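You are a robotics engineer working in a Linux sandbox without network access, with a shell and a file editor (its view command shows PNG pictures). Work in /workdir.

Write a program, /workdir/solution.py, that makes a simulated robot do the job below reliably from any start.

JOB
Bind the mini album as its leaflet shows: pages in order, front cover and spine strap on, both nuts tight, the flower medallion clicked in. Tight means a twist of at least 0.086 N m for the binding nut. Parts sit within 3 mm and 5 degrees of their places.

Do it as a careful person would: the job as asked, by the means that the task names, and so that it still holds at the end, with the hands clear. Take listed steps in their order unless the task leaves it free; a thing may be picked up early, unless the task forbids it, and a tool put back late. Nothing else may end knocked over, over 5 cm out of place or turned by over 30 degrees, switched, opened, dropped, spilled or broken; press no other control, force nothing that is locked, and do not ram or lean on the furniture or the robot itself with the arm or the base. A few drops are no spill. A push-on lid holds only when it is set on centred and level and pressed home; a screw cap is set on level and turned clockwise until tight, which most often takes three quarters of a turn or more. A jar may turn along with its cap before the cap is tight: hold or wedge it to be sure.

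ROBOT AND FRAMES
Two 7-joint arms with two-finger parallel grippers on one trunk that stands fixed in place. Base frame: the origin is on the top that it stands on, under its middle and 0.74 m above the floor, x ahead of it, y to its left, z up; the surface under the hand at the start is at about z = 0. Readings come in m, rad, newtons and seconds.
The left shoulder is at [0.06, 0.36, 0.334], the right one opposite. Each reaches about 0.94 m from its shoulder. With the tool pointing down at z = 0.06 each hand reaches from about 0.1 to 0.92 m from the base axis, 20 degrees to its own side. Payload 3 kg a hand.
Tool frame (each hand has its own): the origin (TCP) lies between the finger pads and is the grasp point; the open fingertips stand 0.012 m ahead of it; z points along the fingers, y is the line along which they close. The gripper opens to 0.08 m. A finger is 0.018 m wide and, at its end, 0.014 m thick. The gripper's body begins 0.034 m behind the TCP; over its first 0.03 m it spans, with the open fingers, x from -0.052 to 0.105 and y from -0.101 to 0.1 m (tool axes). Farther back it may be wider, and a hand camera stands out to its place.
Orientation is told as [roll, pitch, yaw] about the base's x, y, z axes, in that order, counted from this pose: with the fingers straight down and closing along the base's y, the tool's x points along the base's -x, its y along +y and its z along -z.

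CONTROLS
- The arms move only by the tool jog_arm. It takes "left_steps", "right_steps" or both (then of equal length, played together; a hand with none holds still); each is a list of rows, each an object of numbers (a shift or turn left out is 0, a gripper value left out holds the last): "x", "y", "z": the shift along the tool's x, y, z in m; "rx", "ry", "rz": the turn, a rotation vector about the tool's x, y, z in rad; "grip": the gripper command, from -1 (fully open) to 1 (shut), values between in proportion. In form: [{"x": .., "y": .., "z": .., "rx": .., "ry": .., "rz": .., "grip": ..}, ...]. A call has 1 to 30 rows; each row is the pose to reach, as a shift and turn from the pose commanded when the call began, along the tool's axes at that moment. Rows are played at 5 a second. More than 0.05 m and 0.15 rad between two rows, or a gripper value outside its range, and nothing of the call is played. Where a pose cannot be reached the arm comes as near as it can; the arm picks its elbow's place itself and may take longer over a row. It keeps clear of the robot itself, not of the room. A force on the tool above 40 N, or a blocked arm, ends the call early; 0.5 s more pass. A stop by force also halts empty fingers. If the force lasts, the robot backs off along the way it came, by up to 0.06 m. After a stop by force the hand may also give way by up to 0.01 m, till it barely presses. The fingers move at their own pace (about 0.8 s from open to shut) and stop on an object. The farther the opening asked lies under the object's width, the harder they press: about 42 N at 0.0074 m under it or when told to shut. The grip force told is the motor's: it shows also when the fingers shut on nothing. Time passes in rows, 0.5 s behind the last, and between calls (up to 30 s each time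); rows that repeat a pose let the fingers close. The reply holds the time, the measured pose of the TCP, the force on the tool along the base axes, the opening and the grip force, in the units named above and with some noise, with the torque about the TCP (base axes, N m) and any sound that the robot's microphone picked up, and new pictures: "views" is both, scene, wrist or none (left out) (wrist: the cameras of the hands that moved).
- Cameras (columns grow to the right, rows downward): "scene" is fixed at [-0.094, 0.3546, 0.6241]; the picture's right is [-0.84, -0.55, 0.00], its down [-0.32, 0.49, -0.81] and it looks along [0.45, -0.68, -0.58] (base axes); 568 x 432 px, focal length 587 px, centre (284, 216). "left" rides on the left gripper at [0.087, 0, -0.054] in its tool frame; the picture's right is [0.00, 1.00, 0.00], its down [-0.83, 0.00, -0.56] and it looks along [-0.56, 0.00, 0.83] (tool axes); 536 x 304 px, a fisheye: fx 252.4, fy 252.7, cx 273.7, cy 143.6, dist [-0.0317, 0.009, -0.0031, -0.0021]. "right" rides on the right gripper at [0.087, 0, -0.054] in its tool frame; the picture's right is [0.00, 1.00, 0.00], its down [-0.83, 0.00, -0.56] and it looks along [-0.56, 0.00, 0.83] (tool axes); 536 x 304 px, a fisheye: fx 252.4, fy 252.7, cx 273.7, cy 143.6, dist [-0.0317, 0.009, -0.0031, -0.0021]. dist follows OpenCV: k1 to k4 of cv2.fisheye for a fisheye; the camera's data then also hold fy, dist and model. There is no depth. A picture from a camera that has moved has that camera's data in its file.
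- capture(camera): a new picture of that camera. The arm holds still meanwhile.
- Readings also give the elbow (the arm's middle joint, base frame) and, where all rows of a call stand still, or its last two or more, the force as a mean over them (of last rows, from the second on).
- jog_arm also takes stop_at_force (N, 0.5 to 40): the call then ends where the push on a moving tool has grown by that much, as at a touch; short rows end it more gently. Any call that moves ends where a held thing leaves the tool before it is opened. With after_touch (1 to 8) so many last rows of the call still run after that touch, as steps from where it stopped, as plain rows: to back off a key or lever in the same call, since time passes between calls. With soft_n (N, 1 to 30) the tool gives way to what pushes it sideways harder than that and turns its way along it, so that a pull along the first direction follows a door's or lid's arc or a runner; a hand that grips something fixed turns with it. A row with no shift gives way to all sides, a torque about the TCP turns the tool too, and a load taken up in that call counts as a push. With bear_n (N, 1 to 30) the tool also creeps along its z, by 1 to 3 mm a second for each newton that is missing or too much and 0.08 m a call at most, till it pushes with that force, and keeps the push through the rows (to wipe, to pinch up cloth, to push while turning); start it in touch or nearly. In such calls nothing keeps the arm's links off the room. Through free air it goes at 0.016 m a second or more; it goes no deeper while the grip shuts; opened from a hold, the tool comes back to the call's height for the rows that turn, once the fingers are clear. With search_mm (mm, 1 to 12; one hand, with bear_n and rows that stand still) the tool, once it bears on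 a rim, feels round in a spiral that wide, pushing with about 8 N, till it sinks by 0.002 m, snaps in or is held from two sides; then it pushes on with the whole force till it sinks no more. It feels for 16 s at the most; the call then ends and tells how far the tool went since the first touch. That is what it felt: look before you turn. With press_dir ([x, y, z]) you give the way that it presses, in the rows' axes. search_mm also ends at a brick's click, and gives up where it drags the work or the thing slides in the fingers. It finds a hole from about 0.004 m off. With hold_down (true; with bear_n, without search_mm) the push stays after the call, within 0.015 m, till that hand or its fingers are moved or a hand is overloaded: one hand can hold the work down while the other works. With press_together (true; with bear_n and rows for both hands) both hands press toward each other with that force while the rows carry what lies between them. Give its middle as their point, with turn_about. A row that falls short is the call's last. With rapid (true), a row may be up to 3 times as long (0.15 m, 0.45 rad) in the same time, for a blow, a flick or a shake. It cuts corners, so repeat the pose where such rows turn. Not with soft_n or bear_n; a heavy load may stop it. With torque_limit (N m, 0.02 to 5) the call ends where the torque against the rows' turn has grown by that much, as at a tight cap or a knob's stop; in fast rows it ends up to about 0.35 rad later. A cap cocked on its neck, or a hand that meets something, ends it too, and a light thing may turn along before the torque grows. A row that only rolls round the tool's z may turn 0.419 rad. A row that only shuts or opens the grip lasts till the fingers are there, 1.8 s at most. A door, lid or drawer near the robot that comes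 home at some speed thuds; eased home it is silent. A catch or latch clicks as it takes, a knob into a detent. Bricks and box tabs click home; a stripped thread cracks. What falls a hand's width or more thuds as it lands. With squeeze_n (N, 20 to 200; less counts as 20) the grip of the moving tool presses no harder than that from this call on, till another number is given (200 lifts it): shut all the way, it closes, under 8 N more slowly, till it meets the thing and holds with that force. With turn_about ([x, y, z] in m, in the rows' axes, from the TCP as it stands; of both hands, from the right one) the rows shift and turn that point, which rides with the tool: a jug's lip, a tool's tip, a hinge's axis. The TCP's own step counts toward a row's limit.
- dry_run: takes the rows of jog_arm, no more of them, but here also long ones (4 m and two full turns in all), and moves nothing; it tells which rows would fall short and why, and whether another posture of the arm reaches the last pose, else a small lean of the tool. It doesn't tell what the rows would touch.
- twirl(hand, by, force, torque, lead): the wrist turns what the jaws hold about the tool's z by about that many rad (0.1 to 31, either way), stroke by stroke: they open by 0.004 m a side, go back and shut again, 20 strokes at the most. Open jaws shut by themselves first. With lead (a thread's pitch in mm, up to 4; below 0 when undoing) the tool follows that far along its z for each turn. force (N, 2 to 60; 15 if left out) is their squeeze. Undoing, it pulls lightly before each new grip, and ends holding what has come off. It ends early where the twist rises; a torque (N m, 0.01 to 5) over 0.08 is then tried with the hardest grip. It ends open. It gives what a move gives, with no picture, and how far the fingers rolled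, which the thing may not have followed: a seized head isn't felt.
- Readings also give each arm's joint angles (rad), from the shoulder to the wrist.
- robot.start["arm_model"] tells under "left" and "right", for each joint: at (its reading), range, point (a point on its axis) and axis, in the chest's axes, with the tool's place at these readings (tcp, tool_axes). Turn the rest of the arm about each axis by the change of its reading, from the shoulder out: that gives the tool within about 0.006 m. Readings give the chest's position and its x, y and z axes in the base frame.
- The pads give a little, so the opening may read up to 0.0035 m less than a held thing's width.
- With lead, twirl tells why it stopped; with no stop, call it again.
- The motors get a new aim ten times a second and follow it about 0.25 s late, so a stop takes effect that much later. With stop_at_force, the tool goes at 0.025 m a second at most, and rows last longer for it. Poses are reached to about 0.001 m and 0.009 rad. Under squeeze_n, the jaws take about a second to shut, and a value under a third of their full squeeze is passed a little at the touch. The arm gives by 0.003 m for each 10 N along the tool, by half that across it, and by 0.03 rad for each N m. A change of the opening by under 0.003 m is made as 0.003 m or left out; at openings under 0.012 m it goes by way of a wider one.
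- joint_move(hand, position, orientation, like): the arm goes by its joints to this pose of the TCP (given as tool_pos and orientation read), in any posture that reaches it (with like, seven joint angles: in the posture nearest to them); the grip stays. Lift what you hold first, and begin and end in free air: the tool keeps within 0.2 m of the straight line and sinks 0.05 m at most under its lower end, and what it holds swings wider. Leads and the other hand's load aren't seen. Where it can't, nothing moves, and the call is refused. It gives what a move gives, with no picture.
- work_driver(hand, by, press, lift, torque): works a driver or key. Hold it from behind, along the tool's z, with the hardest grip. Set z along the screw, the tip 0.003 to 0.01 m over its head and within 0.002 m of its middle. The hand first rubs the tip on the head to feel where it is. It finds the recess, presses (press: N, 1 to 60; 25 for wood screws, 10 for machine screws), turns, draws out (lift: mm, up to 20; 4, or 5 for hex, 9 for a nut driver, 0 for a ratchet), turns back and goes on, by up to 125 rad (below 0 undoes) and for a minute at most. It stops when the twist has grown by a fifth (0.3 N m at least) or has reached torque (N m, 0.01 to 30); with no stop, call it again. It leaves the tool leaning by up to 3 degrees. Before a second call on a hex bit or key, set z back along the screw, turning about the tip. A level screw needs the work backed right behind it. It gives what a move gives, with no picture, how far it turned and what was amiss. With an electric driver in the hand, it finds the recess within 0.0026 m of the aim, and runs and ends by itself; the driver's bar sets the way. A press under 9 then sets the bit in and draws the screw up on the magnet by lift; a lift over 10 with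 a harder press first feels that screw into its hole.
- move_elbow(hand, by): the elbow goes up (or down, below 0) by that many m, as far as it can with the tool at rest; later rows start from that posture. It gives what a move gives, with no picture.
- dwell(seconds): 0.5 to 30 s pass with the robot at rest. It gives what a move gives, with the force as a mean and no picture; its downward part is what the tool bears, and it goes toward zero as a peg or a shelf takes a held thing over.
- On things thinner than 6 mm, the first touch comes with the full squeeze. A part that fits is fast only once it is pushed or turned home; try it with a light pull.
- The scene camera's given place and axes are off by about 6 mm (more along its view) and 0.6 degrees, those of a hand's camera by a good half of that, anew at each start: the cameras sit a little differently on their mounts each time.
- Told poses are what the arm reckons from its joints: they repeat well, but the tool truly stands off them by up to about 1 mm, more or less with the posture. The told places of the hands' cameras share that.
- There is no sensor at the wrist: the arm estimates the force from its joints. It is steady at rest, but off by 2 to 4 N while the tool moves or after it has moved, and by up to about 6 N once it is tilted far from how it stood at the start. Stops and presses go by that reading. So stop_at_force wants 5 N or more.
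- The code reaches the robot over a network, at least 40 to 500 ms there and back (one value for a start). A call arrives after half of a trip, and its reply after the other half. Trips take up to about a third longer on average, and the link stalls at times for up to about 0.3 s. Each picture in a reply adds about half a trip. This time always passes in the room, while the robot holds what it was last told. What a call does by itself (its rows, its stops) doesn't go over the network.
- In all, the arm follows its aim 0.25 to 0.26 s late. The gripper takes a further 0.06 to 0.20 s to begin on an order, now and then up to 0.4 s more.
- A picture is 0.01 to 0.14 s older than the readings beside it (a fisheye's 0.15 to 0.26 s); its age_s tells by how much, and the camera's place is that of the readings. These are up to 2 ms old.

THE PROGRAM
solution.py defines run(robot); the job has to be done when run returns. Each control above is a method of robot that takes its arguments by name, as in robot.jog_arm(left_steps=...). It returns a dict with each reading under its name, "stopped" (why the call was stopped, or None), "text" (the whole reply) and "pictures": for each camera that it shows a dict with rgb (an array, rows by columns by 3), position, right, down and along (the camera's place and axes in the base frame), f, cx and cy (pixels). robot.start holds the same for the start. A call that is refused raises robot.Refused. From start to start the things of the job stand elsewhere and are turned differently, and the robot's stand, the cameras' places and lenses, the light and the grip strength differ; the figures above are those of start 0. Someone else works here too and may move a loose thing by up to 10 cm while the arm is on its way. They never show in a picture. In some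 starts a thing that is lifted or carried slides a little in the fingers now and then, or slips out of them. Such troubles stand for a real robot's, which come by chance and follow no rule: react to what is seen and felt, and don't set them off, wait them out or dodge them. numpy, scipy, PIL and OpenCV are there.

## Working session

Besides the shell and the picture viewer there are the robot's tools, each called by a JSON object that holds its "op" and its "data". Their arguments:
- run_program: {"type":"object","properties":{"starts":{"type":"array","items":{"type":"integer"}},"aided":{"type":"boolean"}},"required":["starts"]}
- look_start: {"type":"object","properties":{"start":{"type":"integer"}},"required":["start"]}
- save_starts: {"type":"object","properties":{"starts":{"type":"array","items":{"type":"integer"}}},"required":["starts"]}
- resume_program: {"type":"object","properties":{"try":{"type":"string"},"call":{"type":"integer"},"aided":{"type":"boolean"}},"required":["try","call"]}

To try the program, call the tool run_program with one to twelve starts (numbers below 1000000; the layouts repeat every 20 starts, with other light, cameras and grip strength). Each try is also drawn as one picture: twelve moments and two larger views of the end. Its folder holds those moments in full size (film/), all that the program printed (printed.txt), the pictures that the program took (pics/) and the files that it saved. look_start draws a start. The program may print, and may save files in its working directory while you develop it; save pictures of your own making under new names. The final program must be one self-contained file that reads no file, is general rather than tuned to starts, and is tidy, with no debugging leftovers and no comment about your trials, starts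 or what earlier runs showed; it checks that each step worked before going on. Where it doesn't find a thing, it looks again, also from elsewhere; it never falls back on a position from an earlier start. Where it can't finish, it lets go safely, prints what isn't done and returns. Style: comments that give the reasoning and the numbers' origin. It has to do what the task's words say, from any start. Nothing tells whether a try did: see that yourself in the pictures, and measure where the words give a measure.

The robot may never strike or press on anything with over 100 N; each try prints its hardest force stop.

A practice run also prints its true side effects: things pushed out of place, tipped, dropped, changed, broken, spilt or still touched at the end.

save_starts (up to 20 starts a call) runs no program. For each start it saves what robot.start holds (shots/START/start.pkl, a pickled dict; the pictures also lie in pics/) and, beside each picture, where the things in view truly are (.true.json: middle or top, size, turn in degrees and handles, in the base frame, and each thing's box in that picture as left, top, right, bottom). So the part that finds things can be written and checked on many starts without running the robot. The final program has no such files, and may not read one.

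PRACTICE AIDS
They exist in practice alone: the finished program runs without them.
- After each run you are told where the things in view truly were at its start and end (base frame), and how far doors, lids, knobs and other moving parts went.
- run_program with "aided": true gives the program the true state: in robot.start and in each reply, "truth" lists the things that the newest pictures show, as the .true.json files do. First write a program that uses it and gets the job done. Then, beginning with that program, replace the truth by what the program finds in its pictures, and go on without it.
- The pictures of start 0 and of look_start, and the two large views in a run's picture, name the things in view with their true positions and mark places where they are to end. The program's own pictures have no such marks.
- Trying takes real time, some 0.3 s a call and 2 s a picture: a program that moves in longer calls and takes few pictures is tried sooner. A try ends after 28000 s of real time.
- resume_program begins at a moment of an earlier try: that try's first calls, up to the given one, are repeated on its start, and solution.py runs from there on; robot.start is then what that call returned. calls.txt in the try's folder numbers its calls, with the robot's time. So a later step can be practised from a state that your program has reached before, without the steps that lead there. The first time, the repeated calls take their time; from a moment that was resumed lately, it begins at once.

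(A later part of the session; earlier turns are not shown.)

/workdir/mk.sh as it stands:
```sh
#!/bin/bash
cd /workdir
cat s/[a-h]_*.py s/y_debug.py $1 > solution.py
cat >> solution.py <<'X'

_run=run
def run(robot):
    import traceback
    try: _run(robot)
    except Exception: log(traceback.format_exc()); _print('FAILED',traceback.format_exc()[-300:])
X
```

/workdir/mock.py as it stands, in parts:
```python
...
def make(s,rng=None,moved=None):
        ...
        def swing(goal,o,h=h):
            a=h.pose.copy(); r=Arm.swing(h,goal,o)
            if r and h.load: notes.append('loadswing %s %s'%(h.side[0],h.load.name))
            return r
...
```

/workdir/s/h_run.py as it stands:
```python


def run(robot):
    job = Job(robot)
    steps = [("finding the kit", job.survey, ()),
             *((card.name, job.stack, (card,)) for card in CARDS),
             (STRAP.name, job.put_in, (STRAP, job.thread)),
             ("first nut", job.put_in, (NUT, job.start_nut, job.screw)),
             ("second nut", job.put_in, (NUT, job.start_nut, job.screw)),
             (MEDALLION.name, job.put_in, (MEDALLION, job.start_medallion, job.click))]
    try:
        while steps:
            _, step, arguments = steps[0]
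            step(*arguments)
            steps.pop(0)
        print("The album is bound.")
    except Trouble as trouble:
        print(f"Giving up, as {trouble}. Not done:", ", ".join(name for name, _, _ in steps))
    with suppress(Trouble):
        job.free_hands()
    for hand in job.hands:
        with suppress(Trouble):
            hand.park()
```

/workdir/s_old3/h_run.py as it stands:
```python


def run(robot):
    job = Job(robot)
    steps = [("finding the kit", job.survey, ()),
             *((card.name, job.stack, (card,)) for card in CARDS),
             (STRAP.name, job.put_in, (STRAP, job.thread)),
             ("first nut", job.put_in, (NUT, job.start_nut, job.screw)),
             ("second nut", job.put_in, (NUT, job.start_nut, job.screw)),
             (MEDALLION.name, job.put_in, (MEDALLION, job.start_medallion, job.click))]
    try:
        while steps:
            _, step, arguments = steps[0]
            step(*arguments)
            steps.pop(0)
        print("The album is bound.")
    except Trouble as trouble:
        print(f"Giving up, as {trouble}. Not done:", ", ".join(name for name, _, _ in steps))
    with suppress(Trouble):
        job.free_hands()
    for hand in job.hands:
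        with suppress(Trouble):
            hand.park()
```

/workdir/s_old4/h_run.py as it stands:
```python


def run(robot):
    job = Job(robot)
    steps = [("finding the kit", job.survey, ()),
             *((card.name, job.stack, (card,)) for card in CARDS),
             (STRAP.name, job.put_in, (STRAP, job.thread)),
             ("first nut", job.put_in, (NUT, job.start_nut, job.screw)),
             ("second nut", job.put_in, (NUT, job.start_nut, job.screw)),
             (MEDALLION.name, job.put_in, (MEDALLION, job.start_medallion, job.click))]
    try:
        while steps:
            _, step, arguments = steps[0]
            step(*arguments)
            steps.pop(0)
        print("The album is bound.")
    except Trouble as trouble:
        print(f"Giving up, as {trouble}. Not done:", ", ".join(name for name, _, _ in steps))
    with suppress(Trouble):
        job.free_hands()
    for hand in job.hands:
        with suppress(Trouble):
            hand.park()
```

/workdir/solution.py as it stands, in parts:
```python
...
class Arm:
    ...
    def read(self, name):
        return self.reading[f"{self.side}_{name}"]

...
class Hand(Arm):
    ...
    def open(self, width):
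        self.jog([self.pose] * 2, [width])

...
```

```bash
cd /workdir && sed -i "s|notes.append('loadswing %s %s'%(h.side\[0\],h.load.name))|notes.append('loadswing %s %s %s>%s'%(h.side[0],h.load.name,np.round(a[:5],2).tolist(),np.round(goal[:5],2).tolist()))|" mock.py && python mock.py 14 19; python t23.py | cut -c1-200
```

```text
L14 7s elbow -0.461 slide [0.1, 0.04, 0.0] | loadswing r binding nut [0.22, -0.51, 0.06, -0.99, 0.55]>[0.38, -0.28, 0.06, -1.12, 0.0] | loadswing r binding nut [0.22, -0.54, 0.06, 0.02, 0.55]>[0.35, -0.29, 0.06, -0.07, 0.0] | The album is bound.
L19 3s elbow -0.400 loadswing l flower medallion [0.15, 0.08, 0.06, -4.8, -0.25]>[0.16, -0.06, 0.06, -4.8, 0.0] | The album is bound.
L 0 SLIDE ('left', array([ 0.3 , -0.24,  0.06,  0.12,  0.  ,  0.  ])) by [0.02 0.   0.  ] 0.9s red:r2/-0.25 gre:l2 yel:l2 pur:l2 fro:l2 spi:l25 bin:l-143/-0.25 bin:l-143/-0.35 flo:l-5 S:l-173 S:l-173
L 1 0.1s red:l2 gre:l2 yel:l2 pur:l2 fro:l2 spi:l7 bin:l-97/-0.25 bin:l-105/-0.25 flo:l7 S:l-12 S:l-12
L 2 0.1s red:l0 gre:l0 yel:l0 pur:l0 fro:l0 spi:l21 bin:l-46/-0.25 bin:l-76/-0.25 flo:l6 S:l-184 S:l-184
L 3 0.1s red:l0 gre:l0 yel:l0 pur:l0 fro:l0 spi:l-7 bin:l4 bin:l4 flo:l-7 S:l-24 S:l-24
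L 4 0.1s red:l3 gre:l3 yel:l3 pur:l3 fro:l3 spi:l28 bin:l1 bin:l1 flo:l-2 S:r13 S:l-167
L 5 0.1s red:l2 gre:l2 yel:l2 pur:l2 fro:l2 spi:r-3 bin:l-51/-0.25 bin:l-65/-0.25 flo:l-3 S:l-12 S:l-192
L 6 0.1s red:l2 gre:l2 yel:l2 pur:l2 fro:l2 spi:l-10 bin:l-84/-0.25 bin:l-114/-0.25 flo:l5 S:r29 S:l-151
L 7 0.1s red:l-2 gre:l-2 yel:l-2 pur:l-2 fro:l-2 spi:l-36 bin:l-105/-0.25 bin:l-93/-0.25 flo:l-6 S:r-2 S:l-182
L 8 0.1s red:l3 gre:l3 yel:l3 pur:l3 fro:l3 spi:r-3 bin:l-61/-0.25 bin:l-95/-0.25 flo:l-3 S:r8 S:r8
L 9 0.1s red:r-2/0.30 gre:l178/0.30 yel:r-2/0.30 pur:r-2/0.30 fro:r-2/0.30 spi:l154/-0.25 bin:l3 bin:l-110/-0.25 flo:l4 S:l-107 S:l-107
L10 0.1s red:l0 gre:l0 yel:l0 pur:l0 fro:l0 spi:l21 bin:l-104/-0.25 bin:l-119/-0.25 flo:l6 S:l-178 S:l-178
L11 0.1s red:l-1 gre:l-1 yel:l-1 pur:l-1 fro:l-1 spi:r8 bin:l-102/-0.25 bin:l-116/-0.25 flo:l-7 S:l-25 S:l-25
L12 0.1s red:l-1 gre:l-1 yel:l-1 pur:l-1 fro:l-1 spi:l160/-0.25 bin:l-89/-0.25 bin:l-93/-0.25 flo:l85/-0.25 S:l-108 S:l-108
L13 0.1s red:l2 gre:l2 yel:l2 pur:l2 fro:l2 spi:l154/-0.25 bin:l-38/-0.25 bin:l-80/-0.35 flo:l4 S:l-162 S:r18
L14 SLIDE ('left', array([ 0.25, -0.29,  0.07, -1.64, -0.25,  0.  ])) by [0.1  0.04 0.  ] 3.5s red:r-3/0.30 gre:l-3 yel:r-3/0.30 pur:l-3 fro:l-3 spi:l27 bin:r-57/0.55 bin:r-59/0.55 flo:l-3 S:l-94 S:l-
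L15 0.1s red:l0 gre:l0 yel:l0 pur:l0 fro:l0 spi:l4 bin:l-101/-0.25 bin:l-126/-0.25 flo:l5 S:l-5 S:l-185
L16 0.1s red:l4 gre:l4 yel:l4 pur:l4 fro:l4 spi:l4 bin:l6 bin:l6 flo:l3 S:l-9 S:l-9
L17 0.1s red:l3 gre:l3 yel:l3 pur:l3 fro:l3 spi:l-14 bin:l3 bin:l3 flo:l1 S:r1 S:l-179
L18 0.1s red:l-1 gre:l-1 yel:l-1 pur:l-1 fro:l-1 spi:r17 bin:l7 bin:l-98/-0.25 flo:l2 S:r8 S:l-172
L19 0.1s red:l-4 gre:l-4 yel:l-4 pur:l-4 fro:l-4 spi:r-20 bin:l-49/-0.25 bin:l-94/-0.25 flo:l85/-0.25 S:r10 S:l-170
```

```bash
cd /workdir && ./mk.sh s/z_0.py && python -c "import ast;ast.parse(open('solution.py').read())" && echo ok
```

```text
ok
```

{"op": "run_program", "data": {"starts": [14,5], "aided": true}}

```text
start 14: the program ran to its end; ended at 1388 s after 894 calls; force stops 0; side effects: none; picture: runs/044_start14/film.png
truly, at the start (base frame, m): album back cover middle [0.23, -0.324, 0.012], turned 176.0 degrees; album page middle [0.417, -0.516, 0.017], turned -93.0 degrees; album page middle [0.437, -0.165, 0.017], turned -93.0 degrees; album page middle [0.422, -0.428, 0.017], turned -93.0 degrees; album page middle [0.432, -0.252, 0.017], turned -93.0 degrees; album front cover middle [0.427, -0.34, 0.018], turned -93.0 degrees; spine strap middle [0.244, -0.139, 0.021], turned -63.0 degrees; binding nut middle [0.223, -0.507, 0.014], turned 168.0 degrees; binding nut middle [0.219, -0.536, 0.014], turned 76.0 degrees; flower medallion middle [0.267, -0.183, 0.02], turned -63.0 degrees; brush glue middle [0.445, -0.03, 0.068], turned -90.0 degrees; navy card back middle [0.452, 0.04, 0.019], turned -90.0 degrees; charm leaflet middle [0.634, 0.21, 0.133], turned -90.0 degrees; inked core middle [0.38, -0.03, 0.02], turned -90.0 degrees; picture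 disc middle [0.38, 0.04, 0.019], turned -90.0 degrees; right layer board middle [0.375, 0.005, 0.022], turned -90.0 degrees
truly, at the end (base frame, m): album back cover middle [0.325, -0.28, 0.012], turned 176.0 degrees; album page middle [0.325, -0.28, 0.004], turned 177.0 degrees; album page middle [0.325, -0.28, 0.007], turned 176.0 degrees; album page middle [0.325, -0.281, 0.009], turned 176.0 degrees; album page middle [0.432, -0.252, 0.017], turned -93.0 degrees; album front cover middle [0.427, -0.34, 0.018], turned -93.0 degrees; spine strap middle [0.244, -0.139, 0.021], turned -63.0 degrees; binding nut middle [0.223, -0.507, 0.014], turned 168.0 degrees; binding nut middle [0.219, -0.536, 0.014], turned 76.0 degrees; flower medallion middle [0.267, -0.183, 0.02], turned -63.0 degrees
A step did not work out: the yellow page lies beside its place
A step did not work out: the album is not where it was
A step did not work out: the album is not where it was
A step did not work out: the album is not where it was
A step did not work out: the album is not where it was
A step did not work out: the album is not where it was
A step did not work out: the album is not where it was
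A step did not work out: the album is not where it was
A step did not work out: the album is not where it was
A step did not work out: the album is not where it was
Giving up, as ten attempts have failed. Not done: yellow page, purple page, front cover, spine strap, first nut, second nut, flower medallion

start 5: the program ran to its end; ended at 1590 s after 937 calls; force stops 0; side effects: none; picture: runs/044_start5/film.png
truly, at the start (base frame, m): album back cover middle [0.189, -0.06, 0.012], turned -102.0 degrees; album page middle [0.329, -0.326, 0.017], turned -88.0 degrees; album page middle [0.314, 0.026, 0.017], turned -88.0 degrees; album page middle [0.325, -0.238, 0.017], turned -88.0 degrees; album page middle [0.318, -0.062, 0.017], turned -88.0 degrees; album front cover middle [0.321, -0.15, 0.018], turned -88.0 degrees; spine strap middle [0.134, 0.087, 0.021], turned -93.0 degrees; binding nut middle [0.108, -0.16, 0.014], turned 84.0 degrees; binding nut middle [0.097, -0.195, 0.014], turned -125.0 degrees; flower medallion middle [0.132, 0.037, 0.02], turned -93.0 degrees; album leaflet middle [0.511, -0.019, 0.133], turned -93.0 degrees; page board middle [0.321, -0.15, 0.008], turned -88.0 degrees; brush glue middle [0.345, 0.22, 0.068], turned -90.0 degrees; charm leaflet middle [0.534, 0.46, 0.133], turned -90.0 degrees; navy card back middle [0.352, 0.29, 0.019], turned -90.0 degrees; inked core middle [0.28, 0.22, 0.02], turned -90.0 degrees
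truly, at the end (base frame, m): album back cover middle [0.187, -0.06, 0.012], turned -101.0 degrees; album page middle [0.187, -0.06, 0.004], turned -102.0 degrees; album page middle [0.187, -0.06, 0.007], turned -102.0 degrees; album page middle [0.187, -0.06, 0.009], turned -102.0 degrees; album page middle [0.187, -0.06, 0.012], turned -102.0 degrees; album front cover middle [0.187, -0.059, 0.014], turned -102.0 degrees; spine strap middle [0.192, -0.039, 0.02], turned -102.0 degrees; binding nut middle [0.223, -0.045, 0.023], turned 82.0 degrees; binding nut middle [0.16, -0.033, 0.023], turned -168.0 degrees; flower medallion middle [0.185, -0.067, 0.02], turned -180.0 degrees; charm leaflet middle [0.534, 0.46, 0.133], turned -90.0 degrees; brush glue middle [0.345, 0.22, 0.068], turned -90.0 degrees
A step did not work out: the fingers have no room round the binding nut
The album is bound.
```

```bash
cd /workdir && grep -n "CHECKPOINT" runs/044_start14/log.txt; awk '/CHECKPOINT green/{f=1} f' runs/044_start14/log.txt | cut -c1-260 | head -50
```

```text
36:CHECKPOINT survey 137.6
68:CHECKPOINT red 253.6
89:CHECKPOINT green 317.4
CHECKPOINT green 317.4
put_in None
  SWING left [400.0, 359.9, 500.0, 0.0, 0.0, 0.0] q3 -0.003
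  SWING right [417.5, -428.2, 170.0, -62.4, 0.0, 0.0] q3 -0.017
  v028 t330 right [416.9, -428.0, 66.9, -63.0, 299.0, -7.0] q3 -0.01 open 0.0722 F [-0.8, 0.1, 1.1] Mz 0.06 g 0.1
sight yellow page [421.7, -427.1, 18.2, -56.1, -1.1, -2.5]
close_in yellow page ('right', [0.0, 300.0], [421.7, -427.1, 18.2, -56.1, 0.0, 0.0], ('T', [422.0, -428.0, 17.0], -52, 0, [16.0, 19.0]))
shut [417.7, -426.7, 27.2, -59.0, 295.0, 6.0] 0.057 17.4 [-0.3, 0.5, 0.4]
  v029 t343 right [417.7, -426.7, 27.2, -59.0, 295.0, 6.0] q3 -0.01 open 0.057 F [-0.2, 0.5, 0.4] Mz 0.25 g 16.9
see_load yellow page held [6.7, 1.0, -7.4, -0.8, -296.2, -8.1] at [422.0, -425.9, 18.2, -61.5, -1.2, -2.6] share 0.97 ('T', [422.0, -427.0, 17.0], -52, 0, [16.0, 19.0])
  v030 t352 right [417.6, -307.8, 65.4, -1636.0, 2.0, 2.0] q3 -0.14 open 0.057 F [-0.7, -1.3, 0.9] Mz -0.08 g 17.3
see_album [329.2, -281.8, -1638.9] share 0.95 ('T', [329.0, -282.0, 12.0], -1641, 0, [0.0, 24.0])
see_load yellow page held [6.7, 1.0, -7.5, -0.1, -295.5, -4.9] at [418.2, -314.5, 57.9, -1636.7, -293.5, -2.9] share 0.95 ('T', [417.0, -315.0, 57.0], -1641, 17, [41.0, 73.0])
  v031 t359 right [328.3, -277.9, 51.2, -1641.0, 295.0, 7.0] q3 0.27 open 0.057 F [-0.3, -0.1, 0.1] Mz 0.07 g 17.4
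see_load yellow page held [6.6, 0.9, -7.5, 0.1, -295.1, -7.4] at [328.9, -282.1, 42.1, -1643.0, -0.0, -0.7] share 0.93 ('T', [329.0, -282.0, 4.0], -1641, 0, [3.0, 6.0])
  v032 t367 right [328.6, -277.5, 31.1, -1632.0, 295.0, 7.0] q3 0.34 open 0.057 F [-0.7, 1.3, 1.0] Mz 0.24 g 17.2
see_load yellow page held [6.7, 1.0, -7.5, -0.8, -295.5, -6.9] at [329.4, -281.8, 22.0, -1634.8, -0.4, -0.4] share 0.93 ('T', [329.0, -282.0, 4.0], -1641, 0, [3.0, 6.0])
  JOG False row 5 (right hand): the force on the tool changed by as muc [328.4, -277.7, 20.9, -1632.8, 295.2, 10.7] [329.0, -278.0, 29.0, -1632.0, 295.0, 8.0] [-1.2, 1.3, 3.0] []
  v033 t377 right [329.1, -278.0, 29.0, -1632.0, 295.0, 8.0] q3 0.34 open 0.057 F [-0.7, 1.6, 1.6] Mz 0.1 g 17.2
see_load yellow page held [6.7, 1.0, -7.5, -0.8, -295.2, -6.6] at [329.9, -282.3, 19.9, -1635.1, -0.2, 0.8] share 0.95 ('T', [329.0, -282.0, 19.0], -1641, 0, [18.0, 20.0])
  v034 t387 right [328.5, -278.0, 21.8, -1634.0, 295.0, 5.0] q3 0.33 open 0.057 F [-1.2, 0.4, 5.8] Mz 0.04 g 17.5
see_load yellow page held [6.7, 1.0, -7.4, -0.3, -297.8, -7.5] at [329.2, -282.4, 12.7, -1635.7, -2.8, -2.8] share 0.93 ('T', [329.0, -282.0, 4.0], -1641, 0, [3.0, 5.0])
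  SWING right [400.0, -360.1, 500.0, 0.0, 0.0, 0.0] q3 0.003
  SWING left [329.5, -278.4, 170.0, -1635.7, 0.0, 0.0] q3 0.03
  v035 t405 left [329.3, -278.3, 64.8, -1635.0, 2.0, -1.0] q3 0.04 open 0.0725 F [1.5, -0.9, 0.4] Mz -0.02 g 0.0
sight yellow page [321.8, -282.1, 10.1, -1637.5, 0.7, -3.2]
close_in yellow page ('left', [0.0, 0.0], [321.8, -282.1, 10.1, -1637.5, 0.0, 0.0], ('T', [321.0, -282.0, 4.0], -1641, 0, [3.0, 6.0]))
PRINT A step did not work out: the yellow page lies beside its place
  v036 t412 left [349.7, -281.6, 65.2, -2.0, 2.0, -4.0] q3 -0.26 open 0.0725 F [1.2, -0.5, -1.6] Mz -0.01 g 0.0
  SWING left [400.0, 359.9, 500.0, 0.0, 0.0, 0.0] q3 -0.002
  SWING right [368.8, -276.5, 170.0, -0.0, 0.0, 0.0] q3 0.012
  v037 t425 right [348.8, -281.6, 65.0, -2.0, 0.0, 2.0] q3 0.02 open 0.0722 F [-1.6, 0.5, 0.6] Mz 0.0 g 0.1
  SWING right [400.0, -360.1, 500.0, 0.0, 0.0, 0.0] q3 -0.003
  SWING left [350.0, -250.0, 180.0, -0.0, 150.0, 0.0] q3 0.01
  v038 t438 left [349.8, -249.7, 179.6, -2.0, 146.0, -2.0] q3 0.01 open 0.0799 F [1.1, -0.4, -1.0] Mz -0.1 g 0.0
  SWING left [290.0, -270.0, 200.0, 0.0, 500.0, 0.0] q3 0.033
  v039 t444 left [290.0, -270.1, 199.6, -4.0, 497.0, -4.0] q3 0.03 open 0.0799 F [1.7, -1.8, -2.1] Mz -0.19 g 0.1
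  SWING left [290.0, -150.0, 190.0, -1500.0, 200.0, 0.0] q3 0.073
  v040 t451 left [290.1, -149.9, 190.3, -1497.0, 199.0, 4.0] q3 0.07 open 0.0799 F [1.4, -0.8, -0.7] Mz -0.06 g 0.0
  SWING left [280.0, -100.0, 200.0, 0.0, 500.0, 0.0] q3 0.002
  v041 t457 left [280.3, -100.5, 199.6, -2.0, 503.0, 2.0] q3 0.00 open 0.0799 F [2.8, -1.5, -2.1] Mz -0.08 g 0.0
  SWING left [220.0, -120.0, 190.0, -2700.0, 200.0, 0.0] q3 0.058
  v042 t465 left [220.2, -120.0, 190.0, -2698.0, 199.0, 2.0] q3 0.06 open 0.0799 F [2.0, -0.1, -0.6] Mz -0.08 g 0.0
  SWING left [350.0, 0.0, 180.0, 0.0, 150.0, 0.0] q3 -0.134
  v043 t473 left [350.1, -0.0, 179.9, 0.0, 150.0, 2.0] q3 -0.13 open 0.0799 F [1.3, -1.7, -1.2] Mz -0.1 g 0.1
  SWING left [300.0, 60.0, 200.0, 0.0, 500.0, 0.0] q3 -0.005
  v044 t479 left [299.6, 59.9, 200.1, 2.0, 499.0, 4.0] q3 -0.01 open 0.0799 F [3.0, -4.1, -1.2] Mz -0.34 g 0.1
  SWING left [400.0, 359.9, 500.0, 0.0, 0.0, 0.0] q3 0.002
  SWING right [330.0, -237.1, 190.0, 0.0, 350.0, 0.0] q3 0.019
  v045 t491 right [330.0, -237.2, 190.3, 2.0, 349.0, 2.0] q3 0.02 open 0.0799 F [-0.4, -2.2, 0.5] Mz 0.16 g 0.0
```

```bash
cd /workdir && cat s/c_shapes.py s/c_tkit.py
```

```text
FIXED = 1e-5  # the spread of an unknown that is not to change


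def solve(residuals, spread):
    """Robust least squares. Residuals come in standard deviations; `spread` is how far each
    unknown is expected to be from zero."""
    spread = np.asarray(spread, float)
    x = np.zeros(len(spread))
    for turn in range(8):
        miss = residuals(x)
        slopes = np.array([residuals(x + d) - miss for d in np.eye(len(x)) * 1e-6]).T / 1e-6
        tolerance = max(2.0, np.median(np.abs(miss)) * 0.7 ** turn * 3)
        weights = 1 / (1 + (miss / tolerance) ** 2)
        normal = slopes.T @ (weights[:, None] * slopes) + np.diag(spread ** -2)
        x -= np.linalg.solve(normal, slopes.T @ (weights * miss) + x / spread ** 2)
    return x


def line(start, end, count, normal, weight=1.0):
    """Edge features (x, y, z, normal x, normal y, weight) along a straight edge, in mm."""
    return [(*(np.add(start, np.subtract(end, start) * t)), 0, *normal, weight)
            for t in (np.arange(count) + 0.5) / count]


def circle(x, y, radius, count, weight=1.0, z=0):
    angles = np.arange(count) * 2 * np.pi / count
    return [(x + radius * c, y + radius * s, z, c, s, weight) for c, s in zip(np.cos(angles), np.sin(angles))]


def outline(x, y, along, across, weight):
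    return (line((-x, y), (x, y), along, (0, 1), weight) + line((-x, -y), (x, -y), along, (0, -1), weight)
            + line((x, -y), (x, y), across, (1, 0), weight) + line((-x, -y), (-x, y), across, (-1, 0), weight))


class Shape:
    """What a part shows on its top face: spots (motifs, holes) and edges, in mm from its middle.

    A spot is (x, y, radius, +1 if lighter than its ground or -1 if darker, weight).
    """

    def __init__(self, spots, edges):
        self.spots = np.array(spots, float).reshape(-1, 5) * [MM, MM, MM, 1, 1]
        self.edges = np.array(edges, float).reshape(-1, 6) * [MM, MM, MM, 1, 1, 1]

    def find_spots(self, view, pose):
        """Where the spots' centres appear, in the part's frame, and which were found."""
        steps = np.linspace(-1.8, 1.8, 25)
        patch = np.dstack([*np.meshgrid(steps, steps), np.zeros((25, 25))]).reshape(-1, 3)
        reach = np.linalg.norm(patch, axis=1)
        centres = np.c_[self.spots[:, :2], np.zeros(len(self.spots))]
        for _ in range(2):
            points = centres[:, None] + patch * self.spots[:, 2, None, None]
            shades, seen = view.sample(apply(pose, points))
            grey = np.exp(shades).mean(2)
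            ring = (reach > 1.35) & (reach < 1.8)
            # The ground is a slope, as the hand's own soft shadow often crosses the part.
            terms = np.c_[patch[:, :2], np.ones(len(patch))]
            ground = np.linalg.lstsq(terms[ring], np.log(grey[:, ring]).T, rcond=None)[0].T @ terms.T
            signal = (grey / np.exp(ground) - 1) * self.spots[:, 3, None]
            peak = np.percentile(signal[:, reach < 1.2], 92, axis=1)
            mass = np.clip(signal - 0.3 * peak[:, None], 0, None) * (reach < 1.4)
            centres = (mass[..., None] * points).sum(1) / (mass.sum(1)[:, None] + 1e-12)
        found = seen.all(1) & (peak > 0.02) & (peak > 1.5 * np.median(np.abs(signal[:, ring]), axis=1))
        return centres, found

    def find_edges(self, view, pose, reach):
        """Where the edges appear, within `reach` along their normals, and which were found."""
        normals = np.c_[self.edges[:, 3:5], np.zeros(len(self.edges))]
        tangents = np.cross([0, 0, 1], normals)
        steps = np.linspace(-1, 1, 41) * (reach + MM)
        points = self.edges[:, None, :3] + normals[:, None] * steps[:, None]
        strips = [view.sample(apply(pose, points + tangents[:, None] * t * MM)) for t in (-0.7, 0, 0.7)]
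        colours = np.mean([np.exp(shades) for shades, _ in strips], axis=0)
        slope = np.linalg.norm(np.gradient(colours, axis=1), axis=2) / colours.mean((1, 2))[:, None]
        slope = cv2.GaussianBlur(slope, (0, 1), 0.25 * MM / (steps[1] - steps[0]))
        crest = (slope > np.roll(slope, 1, 1)) & (slope >= np.roll(slope, -1, 1))
        crest[:, [0, -1]] = False
        merit = slope * crest * np.exp(-(steps / reach) ** 2)
        rows, best = np.arange(len(slope)), merit.argmax(1).clip(1, 39)
        before, top, after = (slope[rows, best + k] for k in (-1, 0, 1))
        shift = steps[best] + (steps[1] - steps[0]) * (after - before) / (4 * top - 2 * before - 2 * after + 1e-12)
        found = strips[1][1].all(1) & crest[rows, best] & (top / (steps[1] - steps[0]) * MM > 0.06)
        return self.edges[:, :3] + normals * shift[:, None], found

    def matches(self, view, pose, reach=1.5 * MM):
        """Each feature found as: model point, its pixel, and the weighted pixel direction in
        which it counts. Also the share of all features that lie where the pose puts them."""
        points, pixels, ways, good = [], [], [], []
        if len(self.spots):
            seen_at, found = self.find_spots(view, pose)
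            model = np.c_[self.spots[:, :2], np.zeros(len(found))]
            for way in np.eye(2):
                points.append(model[found])
                pixels.append(view.project(apply(pose, seen_at[found])))
                ways.append(way * self.spots[found, 4:])
            good.append(found & (self.slack(view, pose, model, seen_at) < 1))
        seen_at, found = self.find_edges(view, pose, reach)
        model, along = self.edges[:, :3], np.c_[-self.edges[:, 4], self.edges[:, 3], 0 * found] * MM
        tangent = view.project(apply(pose, model + along)) - view.project(apply(pose, model))
        across = tangent[:, ::-1] * [1, -1] / np.linalg.norm(tangent, axis=1)[:, None]
        points.append(model[found])
        pixels.append(view.project(apply(pose, seen_at[found])))
        ways.append((across * self.edges[:, 5:])[found])
        good.append(found & (self.slack(view, pose, model, seen_at) < 1))
        return np.vstack(points), np.vstack(pixels), np.vstack(ways), np.concatenate(good).mean()

    @staticmethod
    def slack(view, pose, model, seen_at):
        """Misfit in units of what counts as a match: 0.6 mm or 0.8 pixels, whichever is more."""
        pixels = np.linalg.norm(view.project(apply(pose, model)) - view.project(apply(pose, seen_at)), axis=1)
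        return np.minimum(pixels / 0.8, np.linalg.norm(model - seen_at, axis=1) / (0.6 * MM))

    def fit(self, views, pose, spread):
        """The pose that fits the views best, near the given one, and the share that matches.

        `spread` tells how far off the given pose may be: in the part's x, y, z, yaw, pitch, roll.
        """
        change = np.zeros(6)
        for reach in (3 * MM, 1.5 * MM, MM):
            found = [self.matches(view, pose @ frame(change), reach) for view in views]
            if sum(len(f[0]) for f in found) < 6:
                return pose, 0.0
            change = solve(lambda x: misfit(views, found, pose @ frame(x)), spread)
        pose = pose @ frame(change)
        return pose, min(self.matches(view, pose, MM)[3] for view in views)

    def best_fit(self, views, guesses, spread):
        """The best of the fits from several guesses, as a fit only finds what is within 3 mm."""
        best = guesses[0], 0.0
        for guess in guesses:
            pose, share = self.fit(views, guess, spread)
            if share > best[1] + 0.1:  # the likelier guesses come first
                best = pose, share
            if best[1] > 0.85:
                break
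        return best

    def triangulate(self, sightings, spread):
        """The one pose that explains several sightings (view, pose), and its share."""
        views, found = zip(*((view, self.matches(view, pose)) for view, pose in sightings))
        pose = sightings[0][1]
        return self.fit(views, pose @ frame(solve(lambda x: misfit(views, found, pose @ frame(x)), spread)), spread)


class GlassFace(Shape):
    """A disc of glass in a brass rim: on each ray from its middle, the edge is where the picture
    first turns yellow. That holds even when the disc leans."""

    def find_edges(self, view, pose, reach):
        normals = np.c_[self.edges[:, 3:5], np.zeros(len(self.edges))]
        steps = np.linspace(-9, 7, 49) * MM
        shades, seen = view.sample(apply(pose, self.edges[:, None, :3] + normals[:, None] * steps[:, None]))
        yellow = cv2.GaussianBlur(shades[..., 1] - shades[..., 2], (0, 1), 1.0)
        yellow -= np.median(yellow[:, :8])
        peak = np.minimum(yellow.max(1), 0.5)
        yellow -= 0.5 * peak[:, None]
        rows, first = np.arange(len(yellow)), (yellow > 0).argmax(1)
        before, after = yellow[rows, first - 1], yellow[rows, first]
        shift = steps[first] - (steps[1] - steps[0]) * after / (after - before + 1e-9)
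        return self.edges[:, :3] + normals * shift[:, None], seen.all(1) & (peak > 0.2) & (first > 0)


def misfit(views, found, pose):
    """Residuals of matched features; a good one is placed to about 0.25 pixels."""
    return np.concatenate([((view.project(apply(pose, points)) - pixels) * ways).sum(1) / 0.25
                           for view, (points, pixels, ways, _) in zip(views, found)])


# ----------------------------------------------------------------------------------------- kit
# Sizes and colours were measured on the kit. A card's frame has x along its length and y toward
# its spine; every part's origin lies in the middle of its top face.

POSTS = np.array([[32, 21, 0], [-32, 21, 0]]) * MM  # on the back cover; also the cards' holes
POST_TIP = 0.024
SOCKET = np.array([0, -8, 0]) * MM  # the medallion's hole in the front cover
# Log ratios of red to green and of green to blue, with the grey top as neutral.
TINTS = {"red": (0.76, -0.06), "green": (-0.32, 0.28), "yellow": (0.24, 0.76),
         "purple": (0.32, -0.47), "navy": (-0.11, -0.22)}


def box(x, y0, y1, band=0):
    """Points of a rectangle, in mm; with `band`, of a strip that wide around it instead."""
    grid = np.mgrid[-x - band:x + band + 0.1, y0 - band:y1 + band + 0.1].reshape(2, -1).T
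    outside = np.maximum(np.abs(grid[:, 0]) - x, np.maximum(y0 - grid[:, 1], grid[:, 1] - y1))
    return grid[outside > 1.5] if band else grid


def ring(inner, outer):
    grid = np.mgrid[-outer:outer + 0.1:0.5, -outer:outer + 0.1:0.5].reshape(2, -1).T
    return grid[(np.hypot(*grid.T) >= inner) & (np.hypot(*grid.T) <= outer)]


@dataclass(eq=False)
class Part:
    name: str
    width: float  # between the fingers
    thickness: float
    rest: float  # height of its top where the kit presents it
    seat: float  # and in the finished album
    period: float  # the turn after which it looks the same; 0 if it is round
    shape: Shape  # for measuring it
    template: list  # for finding it: (cue, weight, points in mm)
    least: float  # merit (template score plus share of matched features) that tells it from other things

    @property
    def opening(self):
        """Of the fingers as they go round it: 7 mm to spare on each side."""
        return self.width + 0.014


def card(name, colour, motif, phase, thickness, seat):
    """A page or cover, printed with a staggered 12.5 mm lattice of light (+1) or dark motifs."""
    grid = np.array([(12.5 * row, 6.25 * (row % 2) + 12.5 * column)
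                     for row in range(-3, 4) for column in range(-3, 3)]) + phase
    grid = grid[(grid[:, 1] > -23) & (grid[:, 1] < (8 if colour else 19))]
    if colour == "navy":  # no motifs in the medallion's ring
        grid = grid[np.hypot(grid[:, 0], grid[:, 1] + 8) > 21]
    spots = [(x, y, 3.2, motif, 1) for x, y in grid]
    # Edges and holes have depth, which shifts them in a slanted view; they count little.
    edges = outline(50, 29, 5, 3, 0.03)
    template = [("dots", 0.5 * motif, grid), ("dots", -0.5 * motif, np.r_[grid + [6, 0], grid - [6, 0]])]
    if colour:  # the colour ends at the plain spine; the card waits on rails 0.016 high
        spots += [(x, 21, 2.8, -1, 0.03) for x in (-32, 32)]
        edges += line((-50, 12.5), (50, 12.5), 4, (0, 1), 0.03)
        template += [(colour, 0.7, box(48, -27, 10)), (colour, -0.7, box(50, -29, 12.5, 8))]
    else:
        template += [("pale", 0.6, box(46, -25, 25, 3.5)), ("pale", -0.6, box(50, -29, 29, 6))]
    rest = 0.016 + thickness if colour else seat
    return Part(name, 0.058, thickness, rest, seat, 2 * np.pi, Shape(spots, edges), template, 1.55)


BACK = card("back cover", None, -1, (0.4, 4.0), 0.0027, 0.0027)
CARDS = [  # in the order of the leaflet's steps 2 to 6
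    card("red page", "red", 1, (0.55, -0.3), 0.0024, 0.0051),
    card("green page", "green", 1, (-0.9, -0.3), 0.0024, 0.0075),
    card("yellow page", "yellow", -1, (-0.9, -0.3), 0.0024, 0.0099),
    card("purple page", "purple", 1, (0.55, -0.3), 0.0024, 0.0123),
    card("front cover", "navy", 1, (-0.9, -0.3), 0.003, 0.0153)]
FRONT = CARDS[-1]
STRAP = Part("spine strap", 0.008, 0.002, 0.018, 0.0173, np.pi,
             Shape([(x, 0, 3, -1, 1) for x in (-32, 32)], outline(45, 6.5, 8, 1, 0.3)),
             [("brass", 0.7, box(43, -5, 5)), ("brass", -0.8, box(45, -6.5, 6.5, 6)),
              ("dark", 0.5, np.r_[ring(0, 1.5) + [32, 0], ring(0, 1.5) - [32, 0]])], 1.6)
NUT = Part("binding nut", 0.016, 0.012, 0.020, 0.0293, 0,
           Shape([(0, 0, 2.6, -1, 1)], circle(0, 0, 7.7, 12, 0.2, z=-1)),  # its top is chamfered
           [("brass", 0.7, ring(3.5, 7)), ("brass", -0.8, ring(11, 14)), ("dark", 0.5, ring(0, 1.5))], 1.7)
MEDALLION = Part("flower medallion", 0.026, 0.0106, 0.0236, 0.0236, 0,  # its top is the rim's
                 GlassFace([], circle(0, 0, 10.8, 32)),
                 [("gilt", 0.8, ring(11, 14)), ("gilt", -0.8, ring(0, 7)), ("gilt", -0.2, ring(17, 20)),
                  ("face", 0.6, ring(0, 7)), ("face", -0.4, ring(11.5, 14))], 1.3)

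# What shows clearly of a part between the fingers, where that is not all of its top.
IN_HAND = {NUT: Shape([(0, 0, 2.6, -1, 1)], circle(0, 0, 2.6, 8, 0.1)),
           STRAP: Shape([], line((-45, -6), (-45, 6), 6, (1, 0)) + circle(-32, 0, 3, 8, 0.5)
                        + line((-44, 6.5), (-22, 6.5), 2, (0, 1)) + line((-44, -6.5), (-22, -6.5), 2, (0, 1)))}


def cues(view, middle, half, z, cell):
    """Maps of what tells parts apart, seen from above on the plane at height z."""
    xs, ys = (np.arange(m - h, m + h, cell) for m, h in zip(middle, half))
    points = np.dstack([*np.meshgrid(xs, ys, indexing="ij"), np.full((len(xs), len(ys)), z)])
    shades, seen = view.sample(points)

    def blur(image, size):
        return cv2.GaussianBlur(image, (0, 0), size * MM / cell)

    def ramp(value, span):
        return np.clip(value / span, 0, 1)

    light, tint = shades.mean(2), -np.diff(shades, axis=2)
    red, yellow = tint[..., 0], tint[..., 1]
    smooth, dots = blur(tint, 2), blur(light, 1.5) - blur(light, 4.5)
    maps = {name: np.exp(-((smooth - colour) ** 2).sum(2) / (0.45 * np.hypot(*colour)) ** 2)
            for name, colour in TINTS.items()}
    maps["dots"] = np.clip(dots / (2.5 * blur(np.abs(dots), 10) + 0.01), -1, 1)
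    maps["pale"] = ramp(light - blur(light, 25) + yellow, 0.25)
    # Brass is yellow, or white where it mirrors a lamp.
    glare = ramp(light - blur(light, 12) - 0.1, 0.15) * ramp(0.2 - np.abs(red), 0.1)
    maps["brass"] = np.maximum(ramp(yellow - 0.22, 0.25) * (red > -0.05), glare)
    maps["gilt"] = ramp(yellow - 0.1, 0.4)
    maps["dark"] = np.clip((blur(light, 3.5) - blur(light, 1)) / 0.2, -1, 1)
    maps["face"] = ramp(red - np.abs(yellow - 0.05) + 0.1, 0.15)  # pink flowers on grey
    return points, {name: (image * seen).astype(np.float32) for name, image in maps.items()}


def sweep(view, part, middle, half, z):
    """Level poses at which the part's template suits the picture: (score, pose), best first."""
    cell = 2 if part.width > 0.03 else 1  # mm
    points, maps = cues(view, middle, half, z, cell * MM)
    size = int(max(np.abs(spots).max() for _, _, spots in part.template) * 1.2 / cell) + 2
    peaks = []
    for yaw in np.arange(0, max(part.period, 0.01), 0.04 * cell):
        kernels = {cue: np.zeros((2 * size + 1, 2 * size + 1), np.float32) for cue, _, _ in part.template}
        for cue, weight, spots in part.template:
            cells = np.round(spots @ frame([0, 0, 0, yaw])[:2, :2].T / cell).astype(int) + size
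            np.add.at(kernels[cue], tuple(cells.T), weight / len(spots))
        score = sum(cv2.filter2D(maps[cue], -1, kernel, borderType=cv2.BORDER_CONSTANT)
                    for cue, kernel in kernels.items())
        tops = np.argwhere((score == cv2.dilate(score, np.ones((5, 5)))) & (score > part.least - 1))
        peaks += [(score[i, j], np.r_[points[i, j], yaw]) for i, j in tops]
    kept = []
    for score, pose in sorted(peaks, key=lambda peak: -peak[0])[:300]:
        if all(gap(pose, other) > 8 * MM or abs(wrap(pose[3] - other[3])) > 0.4 for _, other in kept):
            kept.append((score, pose))
    return [(score, frame(pose)) for score, pose in kept[:4] if score > kept[0][0] - 0.4]


def posts_stand(view, pose):
    """Whether the back cover's posts are on the side where this pose puts them."""
    def contrast(feet):
        shafts = apply(pose, feet[:, None] + np.outer(np.linspace(0.003, 0.019, 9), [0, 0, 1]))
        shades = view.sample(shafts)[0]
        return np.mean(shades[..., 0] - 2 * shades[..., 2])  # darker and yellower than the card
    return contrast(POSTS) > contrast(-POSTS)


def locate(view, part, middle, half, z, allowance=0):
    """Where the part may lie within `half` of `middle`: (merit, pose), best first."""
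    # Only a card is large enough to show its height in one picture, and the medallion its tilt.
    rise, tilt = (0.004, 0.05) if part.width > 0.03 else (FIXED, 0.3 if part is MEDALLION else FIXED)
    spread = [0.005, 0.005, rise, 0.1 if part.period else FIXED, tilt, tilt]
    found = []
    for score, guess in sweep(view, part, middle, half, z):
        pose, share = part.shape.fit([view], guess, spread)
        merit = score + share + allowance
        if share > 0.4 and merit > part.least and (part is not BACK or posts_stand(view, pose)):
            found.append((merit, pose))
    return sorted(found, key=lambda lead: -lead[0])
```

```bash
cd /workdir && awk '/CHECKPOINT green/{f=1} f' runs/044_start14/log.txt | grep -v SWING | cut -c1-230 | sed -n 34,62p
```

```text
  v045 t491 right [330.0, -237.2, 190.3, 2.0, 349.0, 2.0] q3 0.02 open 0.0799 F [-0.4, -2.2, 0.5] Mz 0.16 g 0.0
  v046 t498 right [300.0, -217.1, 189.8, 1400.0, 199.0, 0.0] q3 0.01 open 0.0799 F [0.6, 0.1, 0.0] Mz -0.05 g 0.1
  v047 t504 right [350.4, -357.3, 179.9, 2.0, 148.0, -4.0] q3 0.00 open 0.0799 F [-0.9, 1.3, -1.0] Mz 0.19 g 0.1
  v048 t510 right [330.2, -457.1, 200.1, -3.0, 496.0, -2.0] q3 0.00 open 0.0799 F [-1.3, 1.3, -0.5] Mz 0.22 g 0.2
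  v049 t522 left [322.3, -278.0, 65.2, -1641.0, 0.0, -4.0] q3 0.04 open 0.0729 F [0.9, -1.6, 0.4] Mz -0.03 g 0.1
sight yellow page [322.2, -282.1, 9.9, -1638.3, 0.8, -6.6]
close_in yellow page ('left', [0.0, 0.0], [322.2, -282.1, 9.9, -1638.3, 0.0, 0.0], ('T', [321.0, -282.0, 4.0], -1641, 0, [3.0, 6.0]))
shut [322.1, -277.8, 16.9, -1630.0, 5.0, 0.0] 0.0577 17.4 [1.9, -1.2, 0.9]
  v050 t536 left [322.1, -277.8, 16.9, -1630.0, 5.0, 0.0] q3 0.04 open 0.0577 F [1.8, -1.2, 0.8] Mz -0.02 g 17.3
see_load yellow page held [4.4, 0.9, -7.2, -6.6, -6.7, -2.9] at [322.7, -282.2, 9.7, -1636.6, -1.7, -3.0] share 0.97 ('T', [322.0, -282.0, 7.0], -1641, 0, [5.0, 8.0])
  v051 t543 left [417.4, -307.1, 64.8, -1630.0, 2.0, 2.0] q3 0.02 open 0.0577 F [1.6, 0.4, -0.3] Mz -0.04 g 17.7
PRINT A step did not work out: the album is not where it was
  v052 t561 left [348.8, -281.8, 65.2, 0.0, 0.0, 0.0] q3 -0.27 open 0.0718 F [1.9, 0.0, -0.8] Mz -0.13 g 0.1
  v053 t574 right [348.9, -281.7, 65.1, -2.0, -2.0, -2.0] q3 0.02 open 0.0799 F [-2.2, 0.5, 0.9] Mz 0.09 g 0.0
  v054 t587 left [350.0, -249.6, 180.2, 0.0, 150.0, -2.0] q3 0.02 open 0.0795 F [1.3, -0.9, -0.2] Mz -0.21 g 0.0
  v055 t593 left [289.8, -270.0, 199.9, 0.0, 502.0, 0.0] q3 0.03 open 0.0795 F [3.8, -1.8, -1.6] Mz -0.19 g 0.1
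see_album [331.3, -281.6, -1631.5] share 0.53 ('T', [322.0, -281.0, 12.0], -1623, 0, [0.0, 24.0])
  v056 t601 left [322.9, -277.7, 64.9, -1639.0, 0.0, -4.0] q3 0.04 open 0.0725 F [1.8, -1.4, -0.1] Mz -0.05 g 0.1
sight yellow page [322.8, -281.5, 10.1, -1635.1, 4.2, -3.0]
close_in yellow page ('left', [0.0, 0.0], [322.8, -281.5, 10.1, -1635.1, 0.0, 0.0], ('T', [322.0, -281.0, 4.0], -1623, 0, [3.0, 6.0]))
shut [323.3, -278.0, 17.5, -1629.0, 1.0, -4.0] 0.0573 17.1 [0.2, -1.0, -0.4]
  v057 t614 left [323.3, -278.0, 17.5, -1629.0, 1.0, -4.0] q3 0.04 open 0.0573 F [0.2, -1.0, -0.3] Mz -0.05 g 17.8
see_load yellow page held [4.1, 0.8, -7.6, -1.7, -2.3, 1.6] at [323.9, -282.1, 9.9, -1630.7, -1.3, -2.4] share 0.97 ('T', [323.0, -281.0, 4.0], -1623, 0, [3.0, 5.0])
  v058 t621 left [419.6, -306.5, 65.0, -1629.0, 2.0, -3.0] q3 0.02 open 0.0573 F [1.5, -0.7, -0.7] Mz -0.15 g 16.9
PRINT A step did not work out: the album is not where it was
  v059 t639 left [350.9, -281.5, 64.6, 0.0, 2.0, -4.0] q3 -0.28 open 0.0725 F [0.5, -0.8, -0.7] Mz -0.11 g 0.0
  v060 t652 right [350.8, -281.3, 65.3, 0.0, -2.0, -2.0] q3 0.02 open 0.0799 F [-0.4, 1.7, 0.5] Mz 0.24 g 0.0
  v061 t665 left [349.9, -250.0, 180.2, -2.0, 148.0, 0.0] q3 0.01 open 0.0799 F [1.0, -0.6, -0.6] Mz -0.01 g 0.0
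  v062 t670 left [290.4, -270.2, 199.9, 2.0, 501.0, -2.0] q3 0.03 open 0.0799 F [2.4, -2.0, -2.2] Mz -0.2 g 0.0
```

```bash
cd /workdir && cat dev.py | head -40; ls runs | tail -30 | tr '\n' ' '; awk '/CHECKPOINT strap/{f=1} f' runs/044_start5/log.txt | grep -v "SWING\|see_swing\|  v[0-9]" | cut -c1-230 | head -40
```

```text
from tools import *
import os,re
for f in sorted(glob.glob('/workdir/s/[a-g]_*.py')): exec(open(f).read())
RUNS=sorted(glob.glob('/workdir/runs/015_*')+glob.glob('/workdir/runs/02[01]_*'))
NAMES=['green','purple','navy','yellow','red']
def TT(d):
    T=json.load(open(d+'/T.json')); o={}
    P=sorted(T['album page']+T['album front cover'],key=lambda t:-t['centre'][1])
    def f(t,z): return frame([t['centre'][0],t['centre'][1],z,np.radians(t['yaw']+90)])
    for n,t in zip(NAMES,P): o[n]=[f(t,.019 if n=='navy' else .0184)]
    o['back']=[f(T['album back cover'][0],.0027)]
    o['nut']=[f(t,.020) for t in T.get('binding nut',[])]
    o['strap']=[f(T['spine strap'][0],.018)]
    o['medallion']=[f(t,t['centre'][2]+.007) for t in T['flower medallion'][:1]]
    return o
def views(d,pat='.*'):
    for f in sorted(glob.glob(d+'/*.pkl')):
        n=os.path.basename(f)[:-4]
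        if re.fullmatch(pat,n): yield n,pk(d,n)
def rgb8(sh): return np.clip(np.exp(sh)-12,0,255).astype(np.uint8)

def V(p,m=np.zeros(6)): return View(p['pic'],p.get('meas',p.get('cmd')),m)
np.set_printoptions(precision=2,suppress=True,linewidth=170)
def PV(d,n):
    p=pk(d,n); return V(p,p['mount'])
def run_dir(n,s=''): return sorted(glob.glob('/workdir/runs/%03d_*%s'%(n,s)))[0]
027_start30 028_start30 029_start30 030_start30 031_start30 032_start16 033_start18 034_start18 035_start18 036_start14 037_start13 038_start0 038_start12 038_start13 038_start14 038_start15 038_start16 038_start19 038_start2 038_start30 038_start4 038_start6 038_start9 039_start19 040_start19 041_start19 042_start19 043_start14 044_start14 044_start5 CHECKPOINT strap 554.1
put_in None
sight binding nut [96.1, -194.1, 20.0, -0.0, -0.0, -0.0]
sight binding nut [119.6, -186.7, 20.0, -0.0, -0.0, -0.0]
triangulate [123.8, -244.5, -25.8, 0.0, -0.0, -0.0] 0.15384615384615385
close_in binding nut False
sight binding nut [95.4, -193.6, 20.0, -0.0, -0.0, -0.0]
sight binding nut [96.5, -194.6, 20.0, -0.0, -0.0, -0.0]
sight binding nut [119.9, -186.4, 20.0, -0.0, -0.0, -0.0]
triangulate [121.4, -238.6, -20.8, 0.0, -0.0, -0.0] 0.38461538461538464
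close_in binding nut False
sight binding nut False
sight binding nut False
sight binding nut False
sight binding nut False
close_in binding nut False
sight binding nut [119.6, -187.2, 20.0, -0.0, -0.0, -0.0]
sight binding nut [119.8, -186.6, 20.0, -0.0, -0.0, -0.0]
triangulate [119.9, -187.5, 19.5, 0.0, -0.0, -0.0] 0.7692307692307693
close_in binding nut ('left', [-1047.2, -250.0], [119.9, -187.5, 19.5, 0.0, -0.0, -0.0], ('T', [120.0, -187.0, 14.0], 3072, 0, [8.0, 20.0]))
  JOG False row 2 (left hand): the force on the tool changed by as much [119.8, -187.8, 30.0, -1049.6, -247.0, 4.0] [119.6, -188.2, 33.9, -1047.0, -246.0, 0.0] [1.6, -1.1, 0.0] []
PRINT A step did not work out: the fingers have no room round the binding nut
see_album [189.6, -60.4, -221.8] share 0.75 ('T', [190.0, -61.0, 12.0], -227, 0, [0.0, 24.0])
sight binding nut [119.9, -188.0, 19.5, 0.0, 0.0, -0.0]
sight binding nut False
sight binding nut [96.5, -194.9, 19.5, 0.0, -0.0, -0.0]
triangulate [120.1, -187.8, 19.5, 0.0, 0.0, -0.0] 0.8461538461538461
close_in binding nut ('left', [-2356.2, -250.0], [120.1, -187.8, 19.5, 0.0, 0.0, -0.0], ('T', [120.0, -187.0, 14.0], 3072, 0, [8.0, 20.0]))
shut [120.5, -188.3, 24.6, -2356.0, -252.0, -3.0] 0.015 19.7 [0.5, -1.2, 1.2]
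see_load binding nut held [-1.3, 0.7, -4.9, 0.8, 252.0, 3.1] at [121.0, -188.8, 19.5, -2356.0, -0.0, 0.0] share 1.00 ('T', [121.0, -188.0, 14.0], 3089, 0, [8.0, 20.0])
see_album [189.6, -61.4, -221.8] share 0.75 ('T', [190.0, -61.0, 12.0], -227, 0, [0.0, 24.0])
see_load binding nut held [-1.3, 0.7, -4.9, 0.8, 252.0, 3.1] at [177.1, -74.5, 60.2, -2316.7, 250.0, 5.2] share 0.89 ('T', [178.0, -73.0, 55.0], -3124, 14, [46.0, 63.0])
see_load binding nut held [-1.3, 0.7, -4.9, 0.8, 252.0, 3.1] at [225.1, -48.0, 52.2, -2315.8, -1.0, 1.0] share 1.00 ('T', [225.0, -47.0, 47.0], -3142, 0, [41.0, 53.0])
see_load binding nut held [-1.3, 0.7, -4.9, 0.8, 252.0, 3.1] at [225.3, -48.0, 33.9, -2317.8, -1.0, 1.0] share 0.89 ('T', [225.0, -47.0, 28.0], -3142, 0, [22.0, 34.0])
sight binding nut [225.1, -47.2, 34.0, -2317.8, 0.0, 0.0]
sight binding nut [224.9, -47.1, 34.0, -2317.8, 0.0, 0.0]
triangulate [225.1, -47.2, 33.9, -2317.8, 0.0, 0.0] 0.8461538461538461
close_in binding nut ('left', [2356.2, 0.0], [225.1, -47.2, 33.9, -2317.8, 0.0, 0.0], ('T', [225.0, -47.0, 28.0], -3142, 0, [23.0, 34.0]))
see_album [189.0, -61.0, -228.1] share 0.72 ('T', [190.0, -61.0, 12.0], -227, 0, [0.0, 24.0])
turn_nut 0 5.092958178940649
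```

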